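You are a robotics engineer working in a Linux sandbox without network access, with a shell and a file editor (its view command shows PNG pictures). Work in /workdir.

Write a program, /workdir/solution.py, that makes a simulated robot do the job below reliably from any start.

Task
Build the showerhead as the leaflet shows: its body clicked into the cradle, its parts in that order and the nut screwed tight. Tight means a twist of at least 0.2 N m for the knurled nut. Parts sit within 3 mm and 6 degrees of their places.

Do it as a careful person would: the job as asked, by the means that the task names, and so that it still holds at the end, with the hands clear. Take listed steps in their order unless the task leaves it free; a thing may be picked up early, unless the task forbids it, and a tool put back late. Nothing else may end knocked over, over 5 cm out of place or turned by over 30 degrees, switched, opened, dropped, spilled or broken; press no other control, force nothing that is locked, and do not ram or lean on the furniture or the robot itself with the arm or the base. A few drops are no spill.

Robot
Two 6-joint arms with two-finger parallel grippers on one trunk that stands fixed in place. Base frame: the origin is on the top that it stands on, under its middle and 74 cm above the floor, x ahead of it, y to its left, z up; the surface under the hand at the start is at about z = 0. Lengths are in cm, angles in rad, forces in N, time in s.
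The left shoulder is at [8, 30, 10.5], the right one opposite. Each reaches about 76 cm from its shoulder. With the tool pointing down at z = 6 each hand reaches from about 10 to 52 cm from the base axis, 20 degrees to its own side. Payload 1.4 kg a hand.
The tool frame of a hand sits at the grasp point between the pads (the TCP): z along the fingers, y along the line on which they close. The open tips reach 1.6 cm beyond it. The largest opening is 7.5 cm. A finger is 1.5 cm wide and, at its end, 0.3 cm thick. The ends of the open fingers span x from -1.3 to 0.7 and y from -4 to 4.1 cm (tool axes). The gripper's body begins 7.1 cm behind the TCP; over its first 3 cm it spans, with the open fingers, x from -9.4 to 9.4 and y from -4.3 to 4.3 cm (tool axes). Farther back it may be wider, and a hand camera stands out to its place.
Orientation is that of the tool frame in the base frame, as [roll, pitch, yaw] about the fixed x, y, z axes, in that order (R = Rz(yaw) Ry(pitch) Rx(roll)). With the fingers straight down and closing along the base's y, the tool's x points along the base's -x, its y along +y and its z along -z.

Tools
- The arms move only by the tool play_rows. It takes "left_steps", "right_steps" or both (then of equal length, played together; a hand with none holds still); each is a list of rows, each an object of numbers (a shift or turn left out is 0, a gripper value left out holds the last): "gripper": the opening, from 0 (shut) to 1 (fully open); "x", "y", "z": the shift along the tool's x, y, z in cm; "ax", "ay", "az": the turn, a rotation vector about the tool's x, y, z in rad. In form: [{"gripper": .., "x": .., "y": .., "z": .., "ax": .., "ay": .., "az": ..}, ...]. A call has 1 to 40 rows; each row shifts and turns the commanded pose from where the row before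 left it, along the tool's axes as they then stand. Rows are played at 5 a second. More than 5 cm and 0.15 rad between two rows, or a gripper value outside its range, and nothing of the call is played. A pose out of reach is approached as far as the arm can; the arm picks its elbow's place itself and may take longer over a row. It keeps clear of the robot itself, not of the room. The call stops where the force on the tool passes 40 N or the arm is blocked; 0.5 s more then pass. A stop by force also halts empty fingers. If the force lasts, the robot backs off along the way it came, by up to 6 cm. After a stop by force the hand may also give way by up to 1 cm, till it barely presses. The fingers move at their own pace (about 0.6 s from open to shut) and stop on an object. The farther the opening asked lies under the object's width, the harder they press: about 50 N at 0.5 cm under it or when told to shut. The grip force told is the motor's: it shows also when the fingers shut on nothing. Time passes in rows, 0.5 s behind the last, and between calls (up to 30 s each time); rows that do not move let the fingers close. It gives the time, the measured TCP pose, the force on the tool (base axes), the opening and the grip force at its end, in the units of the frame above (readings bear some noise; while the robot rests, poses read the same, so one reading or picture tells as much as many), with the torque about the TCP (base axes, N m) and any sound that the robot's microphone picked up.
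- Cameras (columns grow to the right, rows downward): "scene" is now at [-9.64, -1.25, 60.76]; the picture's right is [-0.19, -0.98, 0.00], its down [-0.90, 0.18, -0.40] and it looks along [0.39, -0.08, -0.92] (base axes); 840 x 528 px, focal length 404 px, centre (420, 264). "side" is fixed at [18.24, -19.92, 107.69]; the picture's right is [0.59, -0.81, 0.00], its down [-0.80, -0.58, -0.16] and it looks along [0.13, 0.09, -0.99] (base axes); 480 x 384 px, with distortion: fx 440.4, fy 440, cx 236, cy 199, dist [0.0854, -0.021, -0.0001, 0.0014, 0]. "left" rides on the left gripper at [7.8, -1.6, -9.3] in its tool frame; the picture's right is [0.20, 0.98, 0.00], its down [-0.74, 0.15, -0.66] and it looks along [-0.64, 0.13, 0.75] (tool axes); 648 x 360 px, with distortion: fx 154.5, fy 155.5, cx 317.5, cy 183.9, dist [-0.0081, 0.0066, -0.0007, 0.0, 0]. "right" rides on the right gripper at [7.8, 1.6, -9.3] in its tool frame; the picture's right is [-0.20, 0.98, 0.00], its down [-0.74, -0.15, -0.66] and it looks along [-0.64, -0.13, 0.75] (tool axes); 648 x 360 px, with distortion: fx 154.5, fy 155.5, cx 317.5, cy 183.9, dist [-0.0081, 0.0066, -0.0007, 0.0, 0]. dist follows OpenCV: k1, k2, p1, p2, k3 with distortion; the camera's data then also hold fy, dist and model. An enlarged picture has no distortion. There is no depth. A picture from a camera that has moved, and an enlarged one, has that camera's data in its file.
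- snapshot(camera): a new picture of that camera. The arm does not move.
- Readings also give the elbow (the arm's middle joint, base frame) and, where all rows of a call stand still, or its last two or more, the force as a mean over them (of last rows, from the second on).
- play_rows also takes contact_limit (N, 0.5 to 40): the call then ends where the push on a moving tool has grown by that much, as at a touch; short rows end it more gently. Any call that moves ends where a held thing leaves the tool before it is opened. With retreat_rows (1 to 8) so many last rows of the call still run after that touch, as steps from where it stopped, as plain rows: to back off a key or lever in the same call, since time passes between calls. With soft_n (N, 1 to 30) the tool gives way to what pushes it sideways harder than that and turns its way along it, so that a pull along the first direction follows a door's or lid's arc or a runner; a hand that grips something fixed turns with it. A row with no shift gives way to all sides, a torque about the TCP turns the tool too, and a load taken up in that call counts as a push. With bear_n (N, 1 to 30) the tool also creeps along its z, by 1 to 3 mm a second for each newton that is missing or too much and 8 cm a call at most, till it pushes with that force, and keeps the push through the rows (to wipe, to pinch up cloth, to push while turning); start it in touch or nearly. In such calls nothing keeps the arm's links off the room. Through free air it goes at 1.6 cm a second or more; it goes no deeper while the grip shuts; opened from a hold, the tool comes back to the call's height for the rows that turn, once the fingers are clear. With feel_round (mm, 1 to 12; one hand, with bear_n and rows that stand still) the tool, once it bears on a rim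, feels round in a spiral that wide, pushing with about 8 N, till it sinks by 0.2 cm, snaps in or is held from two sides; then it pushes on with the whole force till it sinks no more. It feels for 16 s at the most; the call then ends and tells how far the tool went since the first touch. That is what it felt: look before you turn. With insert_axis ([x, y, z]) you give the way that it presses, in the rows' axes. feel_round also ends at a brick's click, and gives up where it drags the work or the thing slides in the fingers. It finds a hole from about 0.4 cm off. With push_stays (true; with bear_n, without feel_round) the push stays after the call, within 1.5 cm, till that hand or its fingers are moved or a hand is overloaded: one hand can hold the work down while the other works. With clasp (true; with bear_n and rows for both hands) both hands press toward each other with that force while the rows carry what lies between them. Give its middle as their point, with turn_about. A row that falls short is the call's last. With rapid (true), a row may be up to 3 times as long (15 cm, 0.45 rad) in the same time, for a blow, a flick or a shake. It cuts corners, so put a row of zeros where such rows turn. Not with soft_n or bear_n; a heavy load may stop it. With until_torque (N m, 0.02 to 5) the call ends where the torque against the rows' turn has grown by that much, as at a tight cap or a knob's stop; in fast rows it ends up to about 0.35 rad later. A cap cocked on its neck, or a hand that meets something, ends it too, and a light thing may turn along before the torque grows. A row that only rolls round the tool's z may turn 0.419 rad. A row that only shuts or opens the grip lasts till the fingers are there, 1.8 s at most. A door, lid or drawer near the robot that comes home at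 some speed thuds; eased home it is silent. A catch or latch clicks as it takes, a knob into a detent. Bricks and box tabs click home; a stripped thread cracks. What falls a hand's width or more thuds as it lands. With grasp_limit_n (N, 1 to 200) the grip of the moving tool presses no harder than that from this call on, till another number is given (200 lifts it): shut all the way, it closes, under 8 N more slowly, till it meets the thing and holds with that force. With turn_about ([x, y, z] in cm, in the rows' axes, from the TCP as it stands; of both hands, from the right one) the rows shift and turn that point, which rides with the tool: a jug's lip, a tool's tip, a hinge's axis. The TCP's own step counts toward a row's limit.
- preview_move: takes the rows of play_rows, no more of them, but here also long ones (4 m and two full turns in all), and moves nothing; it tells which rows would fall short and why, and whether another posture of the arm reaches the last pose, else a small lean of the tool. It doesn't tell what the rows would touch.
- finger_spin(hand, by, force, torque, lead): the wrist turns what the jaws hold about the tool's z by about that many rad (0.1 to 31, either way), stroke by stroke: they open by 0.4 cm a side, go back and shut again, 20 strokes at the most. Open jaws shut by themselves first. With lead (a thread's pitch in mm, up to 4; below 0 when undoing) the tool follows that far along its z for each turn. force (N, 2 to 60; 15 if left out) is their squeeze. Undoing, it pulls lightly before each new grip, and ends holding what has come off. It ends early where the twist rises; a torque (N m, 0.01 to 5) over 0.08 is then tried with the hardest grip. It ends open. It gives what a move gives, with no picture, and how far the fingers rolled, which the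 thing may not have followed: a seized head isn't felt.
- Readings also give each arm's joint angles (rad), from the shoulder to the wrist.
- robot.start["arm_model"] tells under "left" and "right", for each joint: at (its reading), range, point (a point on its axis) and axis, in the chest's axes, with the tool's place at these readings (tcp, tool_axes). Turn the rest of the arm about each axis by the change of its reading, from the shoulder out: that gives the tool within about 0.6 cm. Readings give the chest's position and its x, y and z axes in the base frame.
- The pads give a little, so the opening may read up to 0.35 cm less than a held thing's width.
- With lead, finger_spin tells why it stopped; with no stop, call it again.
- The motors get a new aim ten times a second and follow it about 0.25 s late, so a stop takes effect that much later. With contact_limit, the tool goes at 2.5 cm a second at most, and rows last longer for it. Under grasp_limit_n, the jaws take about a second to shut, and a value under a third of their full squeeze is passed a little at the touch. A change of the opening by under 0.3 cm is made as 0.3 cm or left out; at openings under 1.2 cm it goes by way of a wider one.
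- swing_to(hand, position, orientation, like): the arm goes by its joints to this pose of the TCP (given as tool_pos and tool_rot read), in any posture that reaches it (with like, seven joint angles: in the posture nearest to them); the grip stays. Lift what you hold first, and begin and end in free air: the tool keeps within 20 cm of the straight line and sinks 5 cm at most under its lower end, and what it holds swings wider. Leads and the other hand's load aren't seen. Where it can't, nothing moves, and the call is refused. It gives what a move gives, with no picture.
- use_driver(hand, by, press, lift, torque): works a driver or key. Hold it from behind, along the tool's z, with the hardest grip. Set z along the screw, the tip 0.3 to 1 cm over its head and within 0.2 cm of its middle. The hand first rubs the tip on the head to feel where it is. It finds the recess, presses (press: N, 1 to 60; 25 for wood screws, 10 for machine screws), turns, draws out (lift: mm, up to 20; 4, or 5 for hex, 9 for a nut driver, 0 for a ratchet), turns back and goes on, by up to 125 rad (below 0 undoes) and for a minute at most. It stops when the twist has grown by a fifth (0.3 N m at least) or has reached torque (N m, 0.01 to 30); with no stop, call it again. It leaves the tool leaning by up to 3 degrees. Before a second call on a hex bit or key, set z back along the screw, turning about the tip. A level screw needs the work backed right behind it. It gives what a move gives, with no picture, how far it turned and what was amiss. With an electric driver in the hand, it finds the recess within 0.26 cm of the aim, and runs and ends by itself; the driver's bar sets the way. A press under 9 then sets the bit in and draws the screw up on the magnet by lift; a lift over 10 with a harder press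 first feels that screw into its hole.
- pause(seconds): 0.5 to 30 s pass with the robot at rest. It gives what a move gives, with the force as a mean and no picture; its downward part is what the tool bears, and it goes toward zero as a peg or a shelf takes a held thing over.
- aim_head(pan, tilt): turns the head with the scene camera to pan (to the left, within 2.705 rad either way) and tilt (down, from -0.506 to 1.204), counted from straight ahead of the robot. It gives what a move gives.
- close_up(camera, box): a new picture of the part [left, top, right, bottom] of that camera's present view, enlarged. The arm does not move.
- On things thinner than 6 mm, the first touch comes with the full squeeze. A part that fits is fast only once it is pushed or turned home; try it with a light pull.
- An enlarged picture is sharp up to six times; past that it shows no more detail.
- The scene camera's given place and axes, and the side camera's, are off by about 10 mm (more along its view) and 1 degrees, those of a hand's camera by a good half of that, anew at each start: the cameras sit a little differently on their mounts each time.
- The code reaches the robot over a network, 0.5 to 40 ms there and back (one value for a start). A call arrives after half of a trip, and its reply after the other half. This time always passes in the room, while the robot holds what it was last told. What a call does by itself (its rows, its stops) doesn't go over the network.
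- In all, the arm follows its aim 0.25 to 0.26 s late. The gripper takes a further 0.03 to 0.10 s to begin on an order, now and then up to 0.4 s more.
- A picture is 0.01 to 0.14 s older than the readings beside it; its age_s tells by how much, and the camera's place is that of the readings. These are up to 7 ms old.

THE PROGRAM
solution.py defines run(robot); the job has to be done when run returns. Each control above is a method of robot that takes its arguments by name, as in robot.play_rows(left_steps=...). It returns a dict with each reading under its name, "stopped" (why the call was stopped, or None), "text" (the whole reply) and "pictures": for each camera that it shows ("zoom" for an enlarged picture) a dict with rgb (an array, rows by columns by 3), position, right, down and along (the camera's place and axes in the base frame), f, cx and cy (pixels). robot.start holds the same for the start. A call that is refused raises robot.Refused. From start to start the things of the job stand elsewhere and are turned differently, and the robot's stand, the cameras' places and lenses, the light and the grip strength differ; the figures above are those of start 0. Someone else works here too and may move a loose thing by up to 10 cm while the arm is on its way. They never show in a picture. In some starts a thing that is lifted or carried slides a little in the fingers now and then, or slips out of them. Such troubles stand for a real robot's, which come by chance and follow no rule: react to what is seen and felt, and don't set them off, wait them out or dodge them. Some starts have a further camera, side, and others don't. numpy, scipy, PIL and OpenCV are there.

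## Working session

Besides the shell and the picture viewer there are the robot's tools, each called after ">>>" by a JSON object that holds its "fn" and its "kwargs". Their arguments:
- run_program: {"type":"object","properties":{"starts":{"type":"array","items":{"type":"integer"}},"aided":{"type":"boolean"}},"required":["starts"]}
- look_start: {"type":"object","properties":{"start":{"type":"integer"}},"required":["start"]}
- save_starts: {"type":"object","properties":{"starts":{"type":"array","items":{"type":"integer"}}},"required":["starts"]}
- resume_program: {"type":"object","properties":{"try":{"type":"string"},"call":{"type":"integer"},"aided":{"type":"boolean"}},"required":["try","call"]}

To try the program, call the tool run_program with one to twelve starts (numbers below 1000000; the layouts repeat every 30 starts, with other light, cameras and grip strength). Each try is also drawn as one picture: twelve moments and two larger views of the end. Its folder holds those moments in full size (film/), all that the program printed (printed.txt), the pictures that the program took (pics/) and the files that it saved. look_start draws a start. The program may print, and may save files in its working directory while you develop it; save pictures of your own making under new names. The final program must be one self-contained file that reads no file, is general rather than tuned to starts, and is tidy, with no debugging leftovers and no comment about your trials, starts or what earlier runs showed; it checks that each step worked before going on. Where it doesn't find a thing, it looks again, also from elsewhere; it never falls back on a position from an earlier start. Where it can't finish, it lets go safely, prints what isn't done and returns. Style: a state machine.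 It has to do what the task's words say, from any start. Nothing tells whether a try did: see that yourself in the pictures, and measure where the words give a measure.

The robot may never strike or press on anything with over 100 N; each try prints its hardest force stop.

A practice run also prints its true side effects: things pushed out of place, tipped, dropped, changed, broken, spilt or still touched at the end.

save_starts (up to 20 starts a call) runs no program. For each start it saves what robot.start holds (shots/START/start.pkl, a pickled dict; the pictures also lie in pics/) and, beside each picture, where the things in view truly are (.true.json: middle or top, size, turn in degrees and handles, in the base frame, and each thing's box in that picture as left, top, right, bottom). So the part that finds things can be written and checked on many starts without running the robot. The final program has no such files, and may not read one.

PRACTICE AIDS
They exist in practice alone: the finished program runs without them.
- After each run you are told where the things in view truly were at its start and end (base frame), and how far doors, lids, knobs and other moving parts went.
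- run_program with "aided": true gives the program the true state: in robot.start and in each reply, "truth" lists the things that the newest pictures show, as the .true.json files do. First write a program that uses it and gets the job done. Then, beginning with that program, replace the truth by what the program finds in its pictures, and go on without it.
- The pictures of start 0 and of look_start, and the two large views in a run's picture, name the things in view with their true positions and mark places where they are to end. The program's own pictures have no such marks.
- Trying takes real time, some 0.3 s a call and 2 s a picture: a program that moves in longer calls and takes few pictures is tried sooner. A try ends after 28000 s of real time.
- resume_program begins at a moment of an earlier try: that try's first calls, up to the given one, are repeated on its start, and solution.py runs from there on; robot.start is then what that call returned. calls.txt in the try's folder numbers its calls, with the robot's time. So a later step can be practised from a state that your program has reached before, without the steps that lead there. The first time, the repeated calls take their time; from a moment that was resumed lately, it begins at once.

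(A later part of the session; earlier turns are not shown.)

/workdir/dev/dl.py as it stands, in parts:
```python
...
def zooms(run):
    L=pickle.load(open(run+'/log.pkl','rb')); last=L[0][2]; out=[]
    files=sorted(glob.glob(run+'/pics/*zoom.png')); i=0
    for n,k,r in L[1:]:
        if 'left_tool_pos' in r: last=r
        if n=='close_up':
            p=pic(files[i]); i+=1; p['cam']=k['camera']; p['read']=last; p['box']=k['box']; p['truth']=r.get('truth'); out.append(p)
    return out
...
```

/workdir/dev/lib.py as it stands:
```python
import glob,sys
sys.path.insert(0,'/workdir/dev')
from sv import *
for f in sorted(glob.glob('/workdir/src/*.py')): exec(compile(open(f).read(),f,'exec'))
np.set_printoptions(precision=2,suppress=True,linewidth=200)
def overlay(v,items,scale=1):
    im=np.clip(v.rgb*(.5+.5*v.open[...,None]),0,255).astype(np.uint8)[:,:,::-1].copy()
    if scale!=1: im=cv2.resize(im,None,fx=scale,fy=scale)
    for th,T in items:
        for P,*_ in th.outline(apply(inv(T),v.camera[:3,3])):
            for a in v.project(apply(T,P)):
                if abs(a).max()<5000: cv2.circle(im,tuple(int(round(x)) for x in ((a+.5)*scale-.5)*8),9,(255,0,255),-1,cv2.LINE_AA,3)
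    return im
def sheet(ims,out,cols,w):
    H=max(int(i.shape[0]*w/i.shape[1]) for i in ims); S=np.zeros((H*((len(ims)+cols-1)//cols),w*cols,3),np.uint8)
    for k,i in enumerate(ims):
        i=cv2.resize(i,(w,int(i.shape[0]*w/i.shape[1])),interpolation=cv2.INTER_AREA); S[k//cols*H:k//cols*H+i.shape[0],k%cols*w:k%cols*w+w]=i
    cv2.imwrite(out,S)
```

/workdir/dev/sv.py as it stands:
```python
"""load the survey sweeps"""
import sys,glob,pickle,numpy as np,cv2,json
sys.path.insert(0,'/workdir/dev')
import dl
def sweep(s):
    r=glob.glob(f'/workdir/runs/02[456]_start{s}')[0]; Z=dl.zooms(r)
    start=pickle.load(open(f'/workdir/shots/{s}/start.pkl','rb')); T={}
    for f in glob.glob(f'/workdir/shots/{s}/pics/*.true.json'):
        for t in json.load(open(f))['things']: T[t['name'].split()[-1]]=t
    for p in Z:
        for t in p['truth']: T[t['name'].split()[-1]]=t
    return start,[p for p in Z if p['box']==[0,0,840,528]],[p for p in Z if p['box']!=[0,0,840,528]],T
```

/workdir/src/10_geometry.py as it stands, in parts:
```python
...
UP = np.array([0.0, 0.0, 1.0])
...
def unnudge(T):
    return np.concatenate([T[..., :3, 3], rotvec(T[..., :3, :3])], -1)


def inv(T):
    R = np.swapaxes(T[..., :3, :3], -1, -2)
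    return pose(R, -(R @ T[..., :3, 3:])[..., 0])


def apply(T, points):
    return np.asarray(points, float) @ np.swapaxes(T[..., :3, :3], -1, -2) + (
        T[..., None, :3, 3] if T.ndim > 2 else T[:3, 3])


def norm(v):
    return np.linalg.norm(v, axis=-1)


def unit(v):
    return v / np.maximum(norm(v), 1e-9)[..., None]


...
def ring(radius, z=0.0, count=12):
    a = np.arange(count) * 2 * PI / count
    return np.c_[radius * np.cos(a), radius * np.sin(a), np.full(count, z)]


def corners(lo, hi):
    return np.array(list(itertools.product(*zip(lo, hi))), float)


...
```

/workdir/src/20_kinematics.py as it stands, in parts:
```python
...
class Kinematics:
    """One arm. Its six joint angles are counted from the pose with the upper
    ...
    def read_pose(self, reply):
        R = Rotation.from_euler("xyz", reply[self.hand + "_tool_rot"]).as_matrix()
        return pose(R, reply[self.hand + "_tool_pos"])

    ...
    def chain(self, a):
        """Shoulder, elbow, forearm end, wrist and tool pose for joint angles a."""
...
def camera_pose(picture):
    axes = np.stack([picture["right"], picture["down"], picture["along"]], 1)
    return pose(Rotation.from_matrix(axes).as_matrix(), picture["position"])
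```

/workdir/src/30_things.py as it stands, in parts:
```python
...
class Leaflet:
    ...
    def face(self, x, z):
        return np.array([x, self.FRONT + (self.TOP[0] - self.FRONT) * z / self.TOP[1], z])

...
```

```bash
cd /workdir; cat dev/e9.py | head -30; cat > src/50_room.py <<'E'
# ------------------------------------------------- obstacles and clearance

@dataclass
class Solid:
    """A convex obstacle, bounded by planes."""
    normals: np.ndarray
    offsets: np.ndarray

    def distance(self, points):
        return (points @ self.normals.T - self.offsets).max(-1)


@dataclass
class Rod:
    """All that lies within a radius of the line from a to b."""
    a: np.ndarray
    b: np.ndarray
    radius: float

    def distance(self, points):
        line, points = np.subtract(self.b, self.a), points - self.a
        along = np.clip((points * line).sum(-1) / (line * line).sum(-1), 0, 1)
        return norm(points - along[..., None] * line) - self.radius


def solid(T, normals, points):
    """The tightest solid with these face normals round points, all given in frame T."""
    normals = unit(np.asarray(normals, float)) @ T[:3, :3].T
    return Solid(normals, (apply(T, points) @ normals.T).max(0))


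def block(T, lo, hi):
    return solid(T, np.r_[np.eye(3), -np.eye(3)[:2]], corners(lo, hi))


def drum(T, radius, height):
    return solid(T, np.r_[ring(1.0), [UP]], ring(radius, height))


def solids_of(thing, T):
    if thing is LEAFLET:
        prism = [(x, y, z) for x in (-thing.HALF, thing.HALF)
                 for y, z in ((thing.FRONT, 0), thing.TOP, (thing.BACK, 0))]
        facing = np.cross((1, 0, 0), thing.face(0, 1) - thing.face(0, 0))
        return [solid(T, [facing, (1, 0, 0), (-1, 0, 0), (0, 1, 0), UP], prism)]
    if thing is CRADLE:
        pegs = thing.PEG + 0.65
        return [block(T, thing.LO, thing.HI), block(T, (-8.6, -1.3, 0), (21.7, 1.3, 0.8)),
                block(T, (-pegs, -pegs, 0), (pegs, pegs, thing.PEG_TOP)),
                block(T, (14.3, -3, 0), (17.4, 3, thing.PEG_TOP))]
    if thing is BODY:
        start, end, height, radius = thing.HANDLE
        return [drum(T, thing.radius, thing.RIM), Rod(*apply(T, [(0, 0, 0), (0, 0, thing.TIP - 0.5)]), 0.5),
                Rod(*apply(T, [(start, 0, height), (end - 1, 0, height)]), radius)]
    return [drum(T, thing.radius, thing.height)]


def balls_of(part):
    """Spheres (x, y, z, radius) that fill a part."""
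    if part is BODY:
        start, end, height, radius = part.HANDLE
        handle = np.linspace((start + 1, 0, height, radius), (end - 1, 0, height, radius), 6)
        return np.r_[np.c_[ring(part.radius - 1.2, 1.2, 10), [1.2] * 10], handle]
    radius = min(part.height, 1.0) / 2
    return np.c_[ring(part.radius - radius, radius, 10), [radius] * 10]


FINGER_BALLS = np.array([(0.35, 0.15, 1.25, 0.35), (-0.3, 0.15, 1.25, 0.35), (0.3, 0.25, 0, 0.45),
                         (-1.5, 0.25, 0, 0.45), (-0.1, 0.5, -1.8, 0.8), (-2.9, 0.5, -1.8, 0.8),
                         (-0.6, 0.9, -4, 1.3), (-4.8, 0.9, -4, 1.3)])
GRIPPER_BALLS = np.array([(x, y, -6.8, 2.2) for x in (-1.2, -4.6, -8.0) for y in (-3.8, 0, 3.8)]
                         + [(-4.4, 0, z, 3.5) for z in (-10.5, -14.5, -18.5)])
CAMERA_BALLS = np.array([(8.7, -1.8, -10.5, 1.9), (4.0, -1.0, -11.0, 1.2)])


def hand_balls(side, opening):
    """Spheres that cover the hand, in the tool frame; the fingers come first."""
    finger = FINGER_BALLS + (0, opening / 2, 0, 0)
    return np.r_[finger, finger * (1, -1, 1, 1), GRIPPER_BALLS, CAMERA_BALLS * (1, side, 1, 1)]


def link_balls(shoulder, elbow, end, wrist):
    """Centres and radii of spheres that cover the links."""
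    centres = ([shoulder + share * (elbow - shoulder) for share in (0.3, 0.55, 0.8)]
               + [elbow + share * (end - elbow) for share in (0, 0.25, 0.5, 0.75, 1)] + [(end + wrist) / 2])
    return np.stack(centres, -2), np.array([4.0, 4.0, 4.5, 5.5, 5.5, 4.5, 4.0, 4.0, 3.8])


E
cat > dev/self2.py <<'E'
from lib import *
from scipy.optimize import minimize
D=pickle.load(open('tmp/self.pkl','rb')); start=pickle.load(open('shots/1/start.pkl','rb')); k=Kinematics('left',start)
A=np.array([d[0] for d in D]); bad=np.array([d[2] for d in D]); print(bad.mean())
sh,el,en,wr,T=k.chain(A); B=hand_balls(1,7.5); P=apply(T,B[:,:3]); R=B[:,3]; LP,LR=link_balls(sh,el,en,wr)
def dist(rod,P,R): return (rod.distance(P)-R)
def F(x):
    base=dist(Rod(np.array([6,30,x[4]]),np.array([6,30,x[5]]),x[0]),P,R).min(1)
    up=dist(Rod(sh[:,None],el[:,None],x[1]),P,R).min(1)
    AP=np.concatenate([P,LP[:,3:]],1); AR=np.r_[R,LR[3:]]
    mast=dist(Rod(np.array([2.5,0,0]),np.array([-14.8,0,50]),x[2]),AP,AR).min(1)
    foot=dist(Rod(np.array([x[6],0,0]),np.array([x[6],0,x[7]]),x[3]),P,R).min(1)
    return np.c_[base,up,mast,foot]
def cost(x):
    d=F(x).min(1); return (np.logaddexp(0,3*d[bad]).sum()*3+np.logaddexp(0,-3*d[~bad]).sum())
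r=minimize(cost,[8,4.8,2.5,5.5,0,6,0,4],method='Powell'); print(r.x); d=F(r.x); m=d.min(1)
for j in range(4):
    s=d.argmin(1)==j; print(j,s.sum(),'refused but clear by',np.sort(m[s&bad])[-5:],'allowed but in by',np.sort(m[s&~bad])[:8])
E
python dev/self2.py
```

```text
def run(robot):
    L=Arm(robot,'left'); rng=np.random.default_rng(0); out=[]; t0=time.time()
    while len(out)<1500 and time.time()-t0<400:
        p=np.array([rng.uniform(-14,26),rng.uniform(-12,50),rng.uniform(1.8,8)]); az=np.arctan2(p[1]-30,p[0]-6)
        T=tool(p,az+rng.uniform(-2,2),rng.uniform(-.6,.5)); U=shift(z=12-p[2])@T; a=L.k.inverse(T); au=L.k.inverse(U)
        if min(L.k.room(a),L.k.room(au))<.03: continue
        P=[L.k.forward(x) for x in np.linspace(L.a,np.r_[au[0],L.a[1:]],5)]+[U,T]
        rows=[dict(zip(KEYS,map(float,unnudge(inv(A)@B)))) for A,B in zip(P,P[1:])]
        try: r=robot.preview_move(left_steps=rows)
        except robot.Refused as e: print(e); continue
        if len(out)<6: print({k:v for k,v in r.items() if k!='truth'})
        out.append((a,T,r['text']))
    print(len(out),time.time()-t0); pickle.dump(out,open('prev.pkl','wb'))
0.33866666666666667
[ 9.85  4.09  2.7   5.42  3.01  3.01 -0.45  5.23]
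0 690 refused but clear by [0.87 1.1  1.15 1.43 1.5 ] allowed but in by [-2.68 -2.31 -2.28 -2.26 -2.15 -1.97 -1.65 -1.62]
1 179 refused but clear by [-0.48 -0.46 -0.38 -0.32 -0.13] allowed but in by [-0.74 -0.35 -0.27 -0.02  0.05  0.1   0.16  0.25]
2 244 refused but clear by [-0.05  0.15  0.37  0.43  0.46] allowed but in by [-1.15 -0.79 -0.61 -0.57 -0.56 -0.51 -0.46 -0.36]
3 387 refused but clear by [0.06 0.07 0.1  0.18 0.98] allowed but in by [-1.23 -1.21 -1.21 -1.03 -0.98 -0.84 -0.83 -0.64]
```

```bash
cd /workdir; cat > dev/t2.py <<'E'
from lib import *
np.set_printoptions(precision=3)
for s in range(30):
    st=pickle.load(open(f'shots/{s}/start.pkl','rb'))
    m=[unnudge(Kinematics(h,st).nominal_mount) for h in('left','right')]
    if s<4 or s in(13,21,26): print(s,*m,st['pictures']['left']['f'],st['pictures']['right']['f'],st['pictures']['right']['age_s'])
for run in('007_start1','007_start31','009_start1'):
    st=pickle.load(open('shots/1/start.pkl','rb')); D=[]
    for p in dl.zooms('runs/'+run):
        if p['cam']=='scene': continue
        k=Kinematics(p['cam'],st); D.append(unnudge(inv(k.nominal_mount)@inv(k.read_pose(p['read']))@camera_pose(p)))
    D=np.array(D); print(run,len(D),D.mean(0),D.std(0)*10,abs(D).max(0))
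E
python dev/t2.py
```

```text
0 [ 7.764 -1.624 -9.406 -0.599 -0.49   1.304] [ 7.715  1.567 -9.407 -0.516 -0.634  1.689] 154.5 154.5 0.039
1 [ 7.772 -1.621 -9.408 -0.597 -0.489  1.304] [ 7.759  1.574 -9.401 -0.514 -0.633  1.689] 154.5 154.5 0.094
2 [ 7.707 -1.592 -9.405 -0.598 -0.488  1.303] [ 7.698  1.642 -9.386 -0.514 -0.631  1.689] 154.5 154.5 0.016
3 [ 7.727 -1.646 -9.397 -0.599 -0.488  1.305] [ 7.709  1.556 -9.392 -0.515 -0.631  1.691] 154.5 154.5 0.015
13 [ 7.737 -1.534 -9.433 -0.598 -0.489  1.303] [ 7.799  1.618 -9.389 -0.515 -0.634  1.689] 154.5 154.5 0.11
21 [ 7.704 -1.585 -9.387 -0.599 -0.488  1.304] [ 7.315  1.591 -8.885 -0.513 -0.634  1.69 ] 154.5 154.5 0.09
26 [ 7.751 -1.58  -9.418 -0.6   -0.488  1.304] [ 7.801  1.586 -9.393 -0.515 -0.633  1.689] 154.5 154.5 0.049
007_start1 54 [ 0.002 -0.006  0.002 -0.     0.     0.001] [0.283 0.25  0.229 0.01  0.009 0.006] [0.099 0.063 0.079 0.003 0.003 0.002]
007_start31 54 [ 0.014 -0.019  0.006 -0.001  0.002 -0.   ] [0.318 0.212 0.216 0.011 0.01  0.006] [0.083 0.062 0.056 0.003 0.004 0.001]
009_start1 63 [-0.006  0.016  0.039 -0.001  0.     0.001] [0.242 0.194 0.256 0.009 0.007 0.007] [0.052 0.057 0.09  0.003 0.002 0.002]
```

```bash
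cd /workdir; ls; wc -l src/*.py dev/*.py; cat src/00_head.py src/10_geometry.py src/20_kinematics.py
```

```text
__pycache__
dev
pics
runs
shots
solution.py
src
start0
tmp
    8 src/00_head.py
  108 src/10_geometry.py
  111 src/20_kinematics.py
  126 src/30_things.py
  186 src/40_vision.py
   88 src/50_room.py
   32 dev/cal1.py
    7 dev/cal2.py
   46 dev/cal3.py
   33 dev/cal4.py
   32 dev/cal5.py
   24 dev/cal6.py
   19 dev/col.py
   28 dev/dims.py
   27 dev/dims2.py
   21 dev/dl.py
   22 dev/drift.py
   30 dev/e1.py
   30 dev/e10.py
   20 dev/e11.py
   22 dev/e12.py
   20 dev/e13.py
   17 dev/e14.py
   11 dev/e15.py
   27 dev/e2.py
   26 dev/e3.py
   28 dev/e4.py
   24 dev/e5.py
   17 dev/e6.py
   15 dev/e7.py
   24 dev/e8.py
   13 dev/e9.py
   15 dev/fing.py
   27 dev/geo.py
   13 dev/jerr.py
   86 dev/kin0.py
   22 dev/lag.py
   18 dev/lib.py
   92 dev/m0.py
    8 dev/mk.py
   11 dev/mont.py
   14 dev/rect.py
   18 dev/self2.py
   20 dev/sheet.py
   35 dev/stiff.py
   13 dev/stiff2.py
   12 dev/sv.py
   13 dev/t1.py
   12 dev/t2.py
   52 dev/vis0.py
 1723 total
"""Builds the filter showerhead of the leaflet. Lengths are in cm, angles in rad."""
import itertools
from dataclasses import dataclass, field

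import cv2
import numpy as np
from scipy.spatial.transform import Rotation

# ---------------------------------------------------------------- geometry

PI = np.pi
UP = np.array([0.0, 0.0, 1.0])
DOWN = np.diag([-1.0, 1.0, -1.0])  # tool axes with the fingers pointing down


def axis_turn(axis, angle):
    """Rotation(s) about a coordinate axis; angle may be an array."""
    angle = np.asarray(angle, float)
    i, j = (axis + 1) % 3, (axis + 2) % 3
    R = np.zeros(angle.shape + (3, 3))
    R[..., axis, axis] = 1
    R[..., i, i] = R[..., j, j] = np.cos(angle)
    R[..., j, i] = np.sin(angle)
    R[..., i, j] = -R[..., j, i]
    return R


def rx(angle):
    return axis_turn(0, angle)


def ry(angle):
    return axis_turn(1, angle)


def rz(angle):
    return axis_turn(2, angle)


def rot(vector):
    return cv2.Rodrigues(np.array(vector, float))[0]


def rotvec(R):
    return Rotation.from_matrix(R).as_rotvec()


def pose(R=np.eye(3), p=(0, 0, 0)):
    R, p = np.asarray(R, float), np.asarray(p, float)
    T = np.zeros(np.broadcast_shapes(R.shape[:-2], p.shape[:-1]) + (4, 4))
    T[..., :3, :3], T[..., :3, 3], T[..., 3, 3] = R, p, 1
    return T


def shift(x=0.0, y=0.0, z=0.0):
    return pose(p=(x, y, z))


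def nudge(x):
    """The small motion given by a shift and a rotation vector."""
    return pose(rot(x[3:6]), x[:3])


def unnudge(T):
    return np.concatenate([T[..., :3, 3], rotvec(T[..., :3, :3])], -1)


def inv(T):
    R = np.swapaxes(T[..., :3, :3], -1, -2)
    return pose(R, -(R @ T[..., :3, 3:])[..., 0])


def apply(T, points):
    return np.asarray(points, float) @ np.swapaxes(T[..., :3, :3], -1, -2) + (
        T[..., None, :3, 3] if T.ndim > 2 else T[:3, 3])


def norm(v):
    return np.linalg.norm(v, axis=-1)


def unit(v):
    return v / np.maximum(norm(v), 1e-9)[..., None]


def wrap(angle):
    return (angle + PI) % (2 * PI) - PI


def heading(T):
    return np.arctan2(T[1, 0], T[0, 0])


def lean(T):
    """The angle between a thing's z axis and the vertical."""
    return np.arccos(np.clip(T[2, 2], -1, 1))


def flat(x, y, yaw=0.0, z=0.0):
    return pose(rz(yaw), (x, y, z))


def ring(radius, z=0.0, count=12):
    a = np.arange(count) * 2 * PI / count
    return np.c_[radius * np.cos(a), radius * np.sin(a), np.full(count, z)]


def corners(lo, hi):
    return np.array(list(itertools.product(*zip(lo, hi))), float)


def jacobian(f, x, step=1e-5):
    y = f(x)
    return y, np.stack([(f(x + step * e) - y) / step for e in np.eye(len(x))], -1)


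# -------------------------------------------------------------- kinematics

class Kinematics:
    """One arm. Its six joint angles are counted from the pose with the upper
    arm upright, the forearm ahead and the fingers down.

    The nominal model matches the robot's readings. The true model adds the
    errors that are learnt from the hand camera: a shifted base, joint offsets,
    the camera's seat, play in the gears and the wrist's sag.
    """

    SHOULDER, UPPER, FORE, DROP = 2.0, 26.41, np.array([24.5, 0.0, 6.0]), 7.4
    WRIST_TO_TCP = np.array([4.4, 0.0, 16.625])
    BASE, OFFSET, SEAT, PLAY, SAG = (slice(0, 6), slice(6, 12), slice(12, 18),
                                     slice(18, 24), slice(24, 26))
    PRIOR = np.r_[np.zeros(18), np.radians([.16, .03, .03, .04, .1, .05]), .007, .015]
    SPREAD = np.r_[[.7] * 3, .02, .02, .001, .02, .02, .025, .04, .03, .03,
                   [.45] * 3, [.009] * 3, [.0006] * 6, .004, .004]

    def __init__(self, hand, start):
        model = start["arm_model"][hand]
        self.hand = hand
        self.side = 1 if hand == "left" else -1
        self.origin = np.r_[model["point"][0][:2], model["point"][1][2] + start["chest position"][2]]
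        ends = np.array([self.from_reading(q) for q in np.array(model["range"]).T])
        self.lo, self.hi = ends.min(0), ends.max(0)
        self.nominal_mount = inv(self.read_pose(start)) @ camera_pose(start["pictures"][hand])
        self.errors = self.PRIOR.copy()

    def read_pose(self, reply):
        R = Rotation.from_euler("xyz", reply[self.hand + "_tool_rot"]).as_matrix()
        return pose(R, reply[self.hand + "_tool_pos"])

    def from_reading(self, q):
        s = self.side
        return np.array([-s * q[0], q[1], q[3] - PI / 2, q[4] - PI / 2, s * (q[5] - PI / 2), s * q[6]])

    def to_reading(self, a):
        s = self.side
        return [float(q) for q in (-s * a[0], a[1], 0, a[2] + PI / 2, a[3] + PI / 2,
                                   s * a[4] + PI / 2, s * a[5])]

    def chain(self, a):
        """Shoulder, elbow, forearm end, wrist and tool pose for joint angles a."""
        R = rz(a[..., 0])
        shoulder = self.origin + R[..., 0] * self.SHOULDER
        R = R @ ry(a[..., 1])
        elbow = shoulder + R[..., 2] * self.UPPER
        R = R @ ry(a[..., 2])
        end = elbow + R @ self.FORE
        R = R @ ry(a[..., 3])
        wrist = end - R[..., 2] * self.DROP
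        R = R @ rx(a[..., 4]) @ rz(a[..., 5]) @ DOWN
        return shoulder, elbow, end, wrist, pose(R, wrist + R @ self.WRIST_TO_TCP)

    def forward(self, a):
        return self.chain(a)[-1]

    def inverse(self, T):
        """Joint angles for nominal tool pose(s) T; NaN where out of reach."""
        R = T[..., :3, :3]
        w = T[..., :3, 3] - R @ self.WRIST_TO_TCP - self.origin
        swivel = np.arctan2(w[..., 1], w[..., 0])
        M = rz(-swivel) @ R @ DOWN
        pitch = np.arctan2(M[..., 0, 2], M[..., 2, 2])
        r = norm(w[..., :2]) - self.SHOULDER + self.DROP * np.sin(pitch)
        z = w[..., 2] + self.DROP * np.cos(pitch)
        upper, fore = self.UPPER, norm(self.FORE)
        c = (r * r + z * z - upper ** 2 - fore ** 2) / (2 * upper * fore)
        bend = np.arccos(np.where(abs(c) < 1, c, np.nan))
        lift = np.arctan2(r, z) - np.arctan2(fore * np.sin(bend), upper + fore * c)
        elbow = bend - np.arctan2(self.FORE[0], self.FORE[2])
        return np.stack([swivel, lift, elbow, pitch - lift - elbow,
                         np.arcsin(np.clip(-M[..., 1, 2], -1, 1)),
                         np.arctan2(M[..., 1, 0], M[..., 1, 1])], -1)

    def room(self, a):
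        """How far the joints are from their ends and the elbow from straight."""
        bend = a[..., 2] + np.arctan2(self.FORE[0], self.FORE[2])
        spare = np.minimum(np.minimum(a - self.lo, self.hi - a).min(-1), bend - 0.12)
        return np.nan_to_num(spare, nan=-1.0)

    def _base(self, errors):
        return pose(p=self.origin) @ nudge(errors[self.BASE]) @ pose(p=-self.origin)

    def _bias(self, a, errors):
        pitch = a[..., 1:4].sum(-1)
        bias = np.zeros_like(a) + errors[self.OFFSET]
        bias[..., 3] -= errors[self.SAG][0] * 1.5 * np.sin(pitch)
        bias[..., 4] -= errors[self.SAG][1] * 0.7 * np.cos(pitch) * np.sin(a[..., 4])
        return bias

    def true_pose(self, a, slack=0.0, errors=None):
        """Where the tool really is; slack is each gear's side of its play, -1 to 1."""
        errors = self.errors if errors is None else errors
        return self._base(errors) @ self.forward(a + self._bias(a, errors) + slack * errors[self.PLAY])

    def true_inverse(self, T):
        a = self.inverse(inv(self._base(self.errors)) @ T)
        return a - self._bias(a, self.errors)

    def mount(self, errors=None):
        """The hand camera's pose in the tool frame."""
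        return self.nominal_mount @ nudge((self.errors if errors is None else errors)[self.SEAT])


def camera_pose(picture):
    axes = np.stack([picture["right"], picture["down"], picture["along"]], 1)
    return pose(Rotation.from_matrix(axes).as_matrix(), picture["position"])
```

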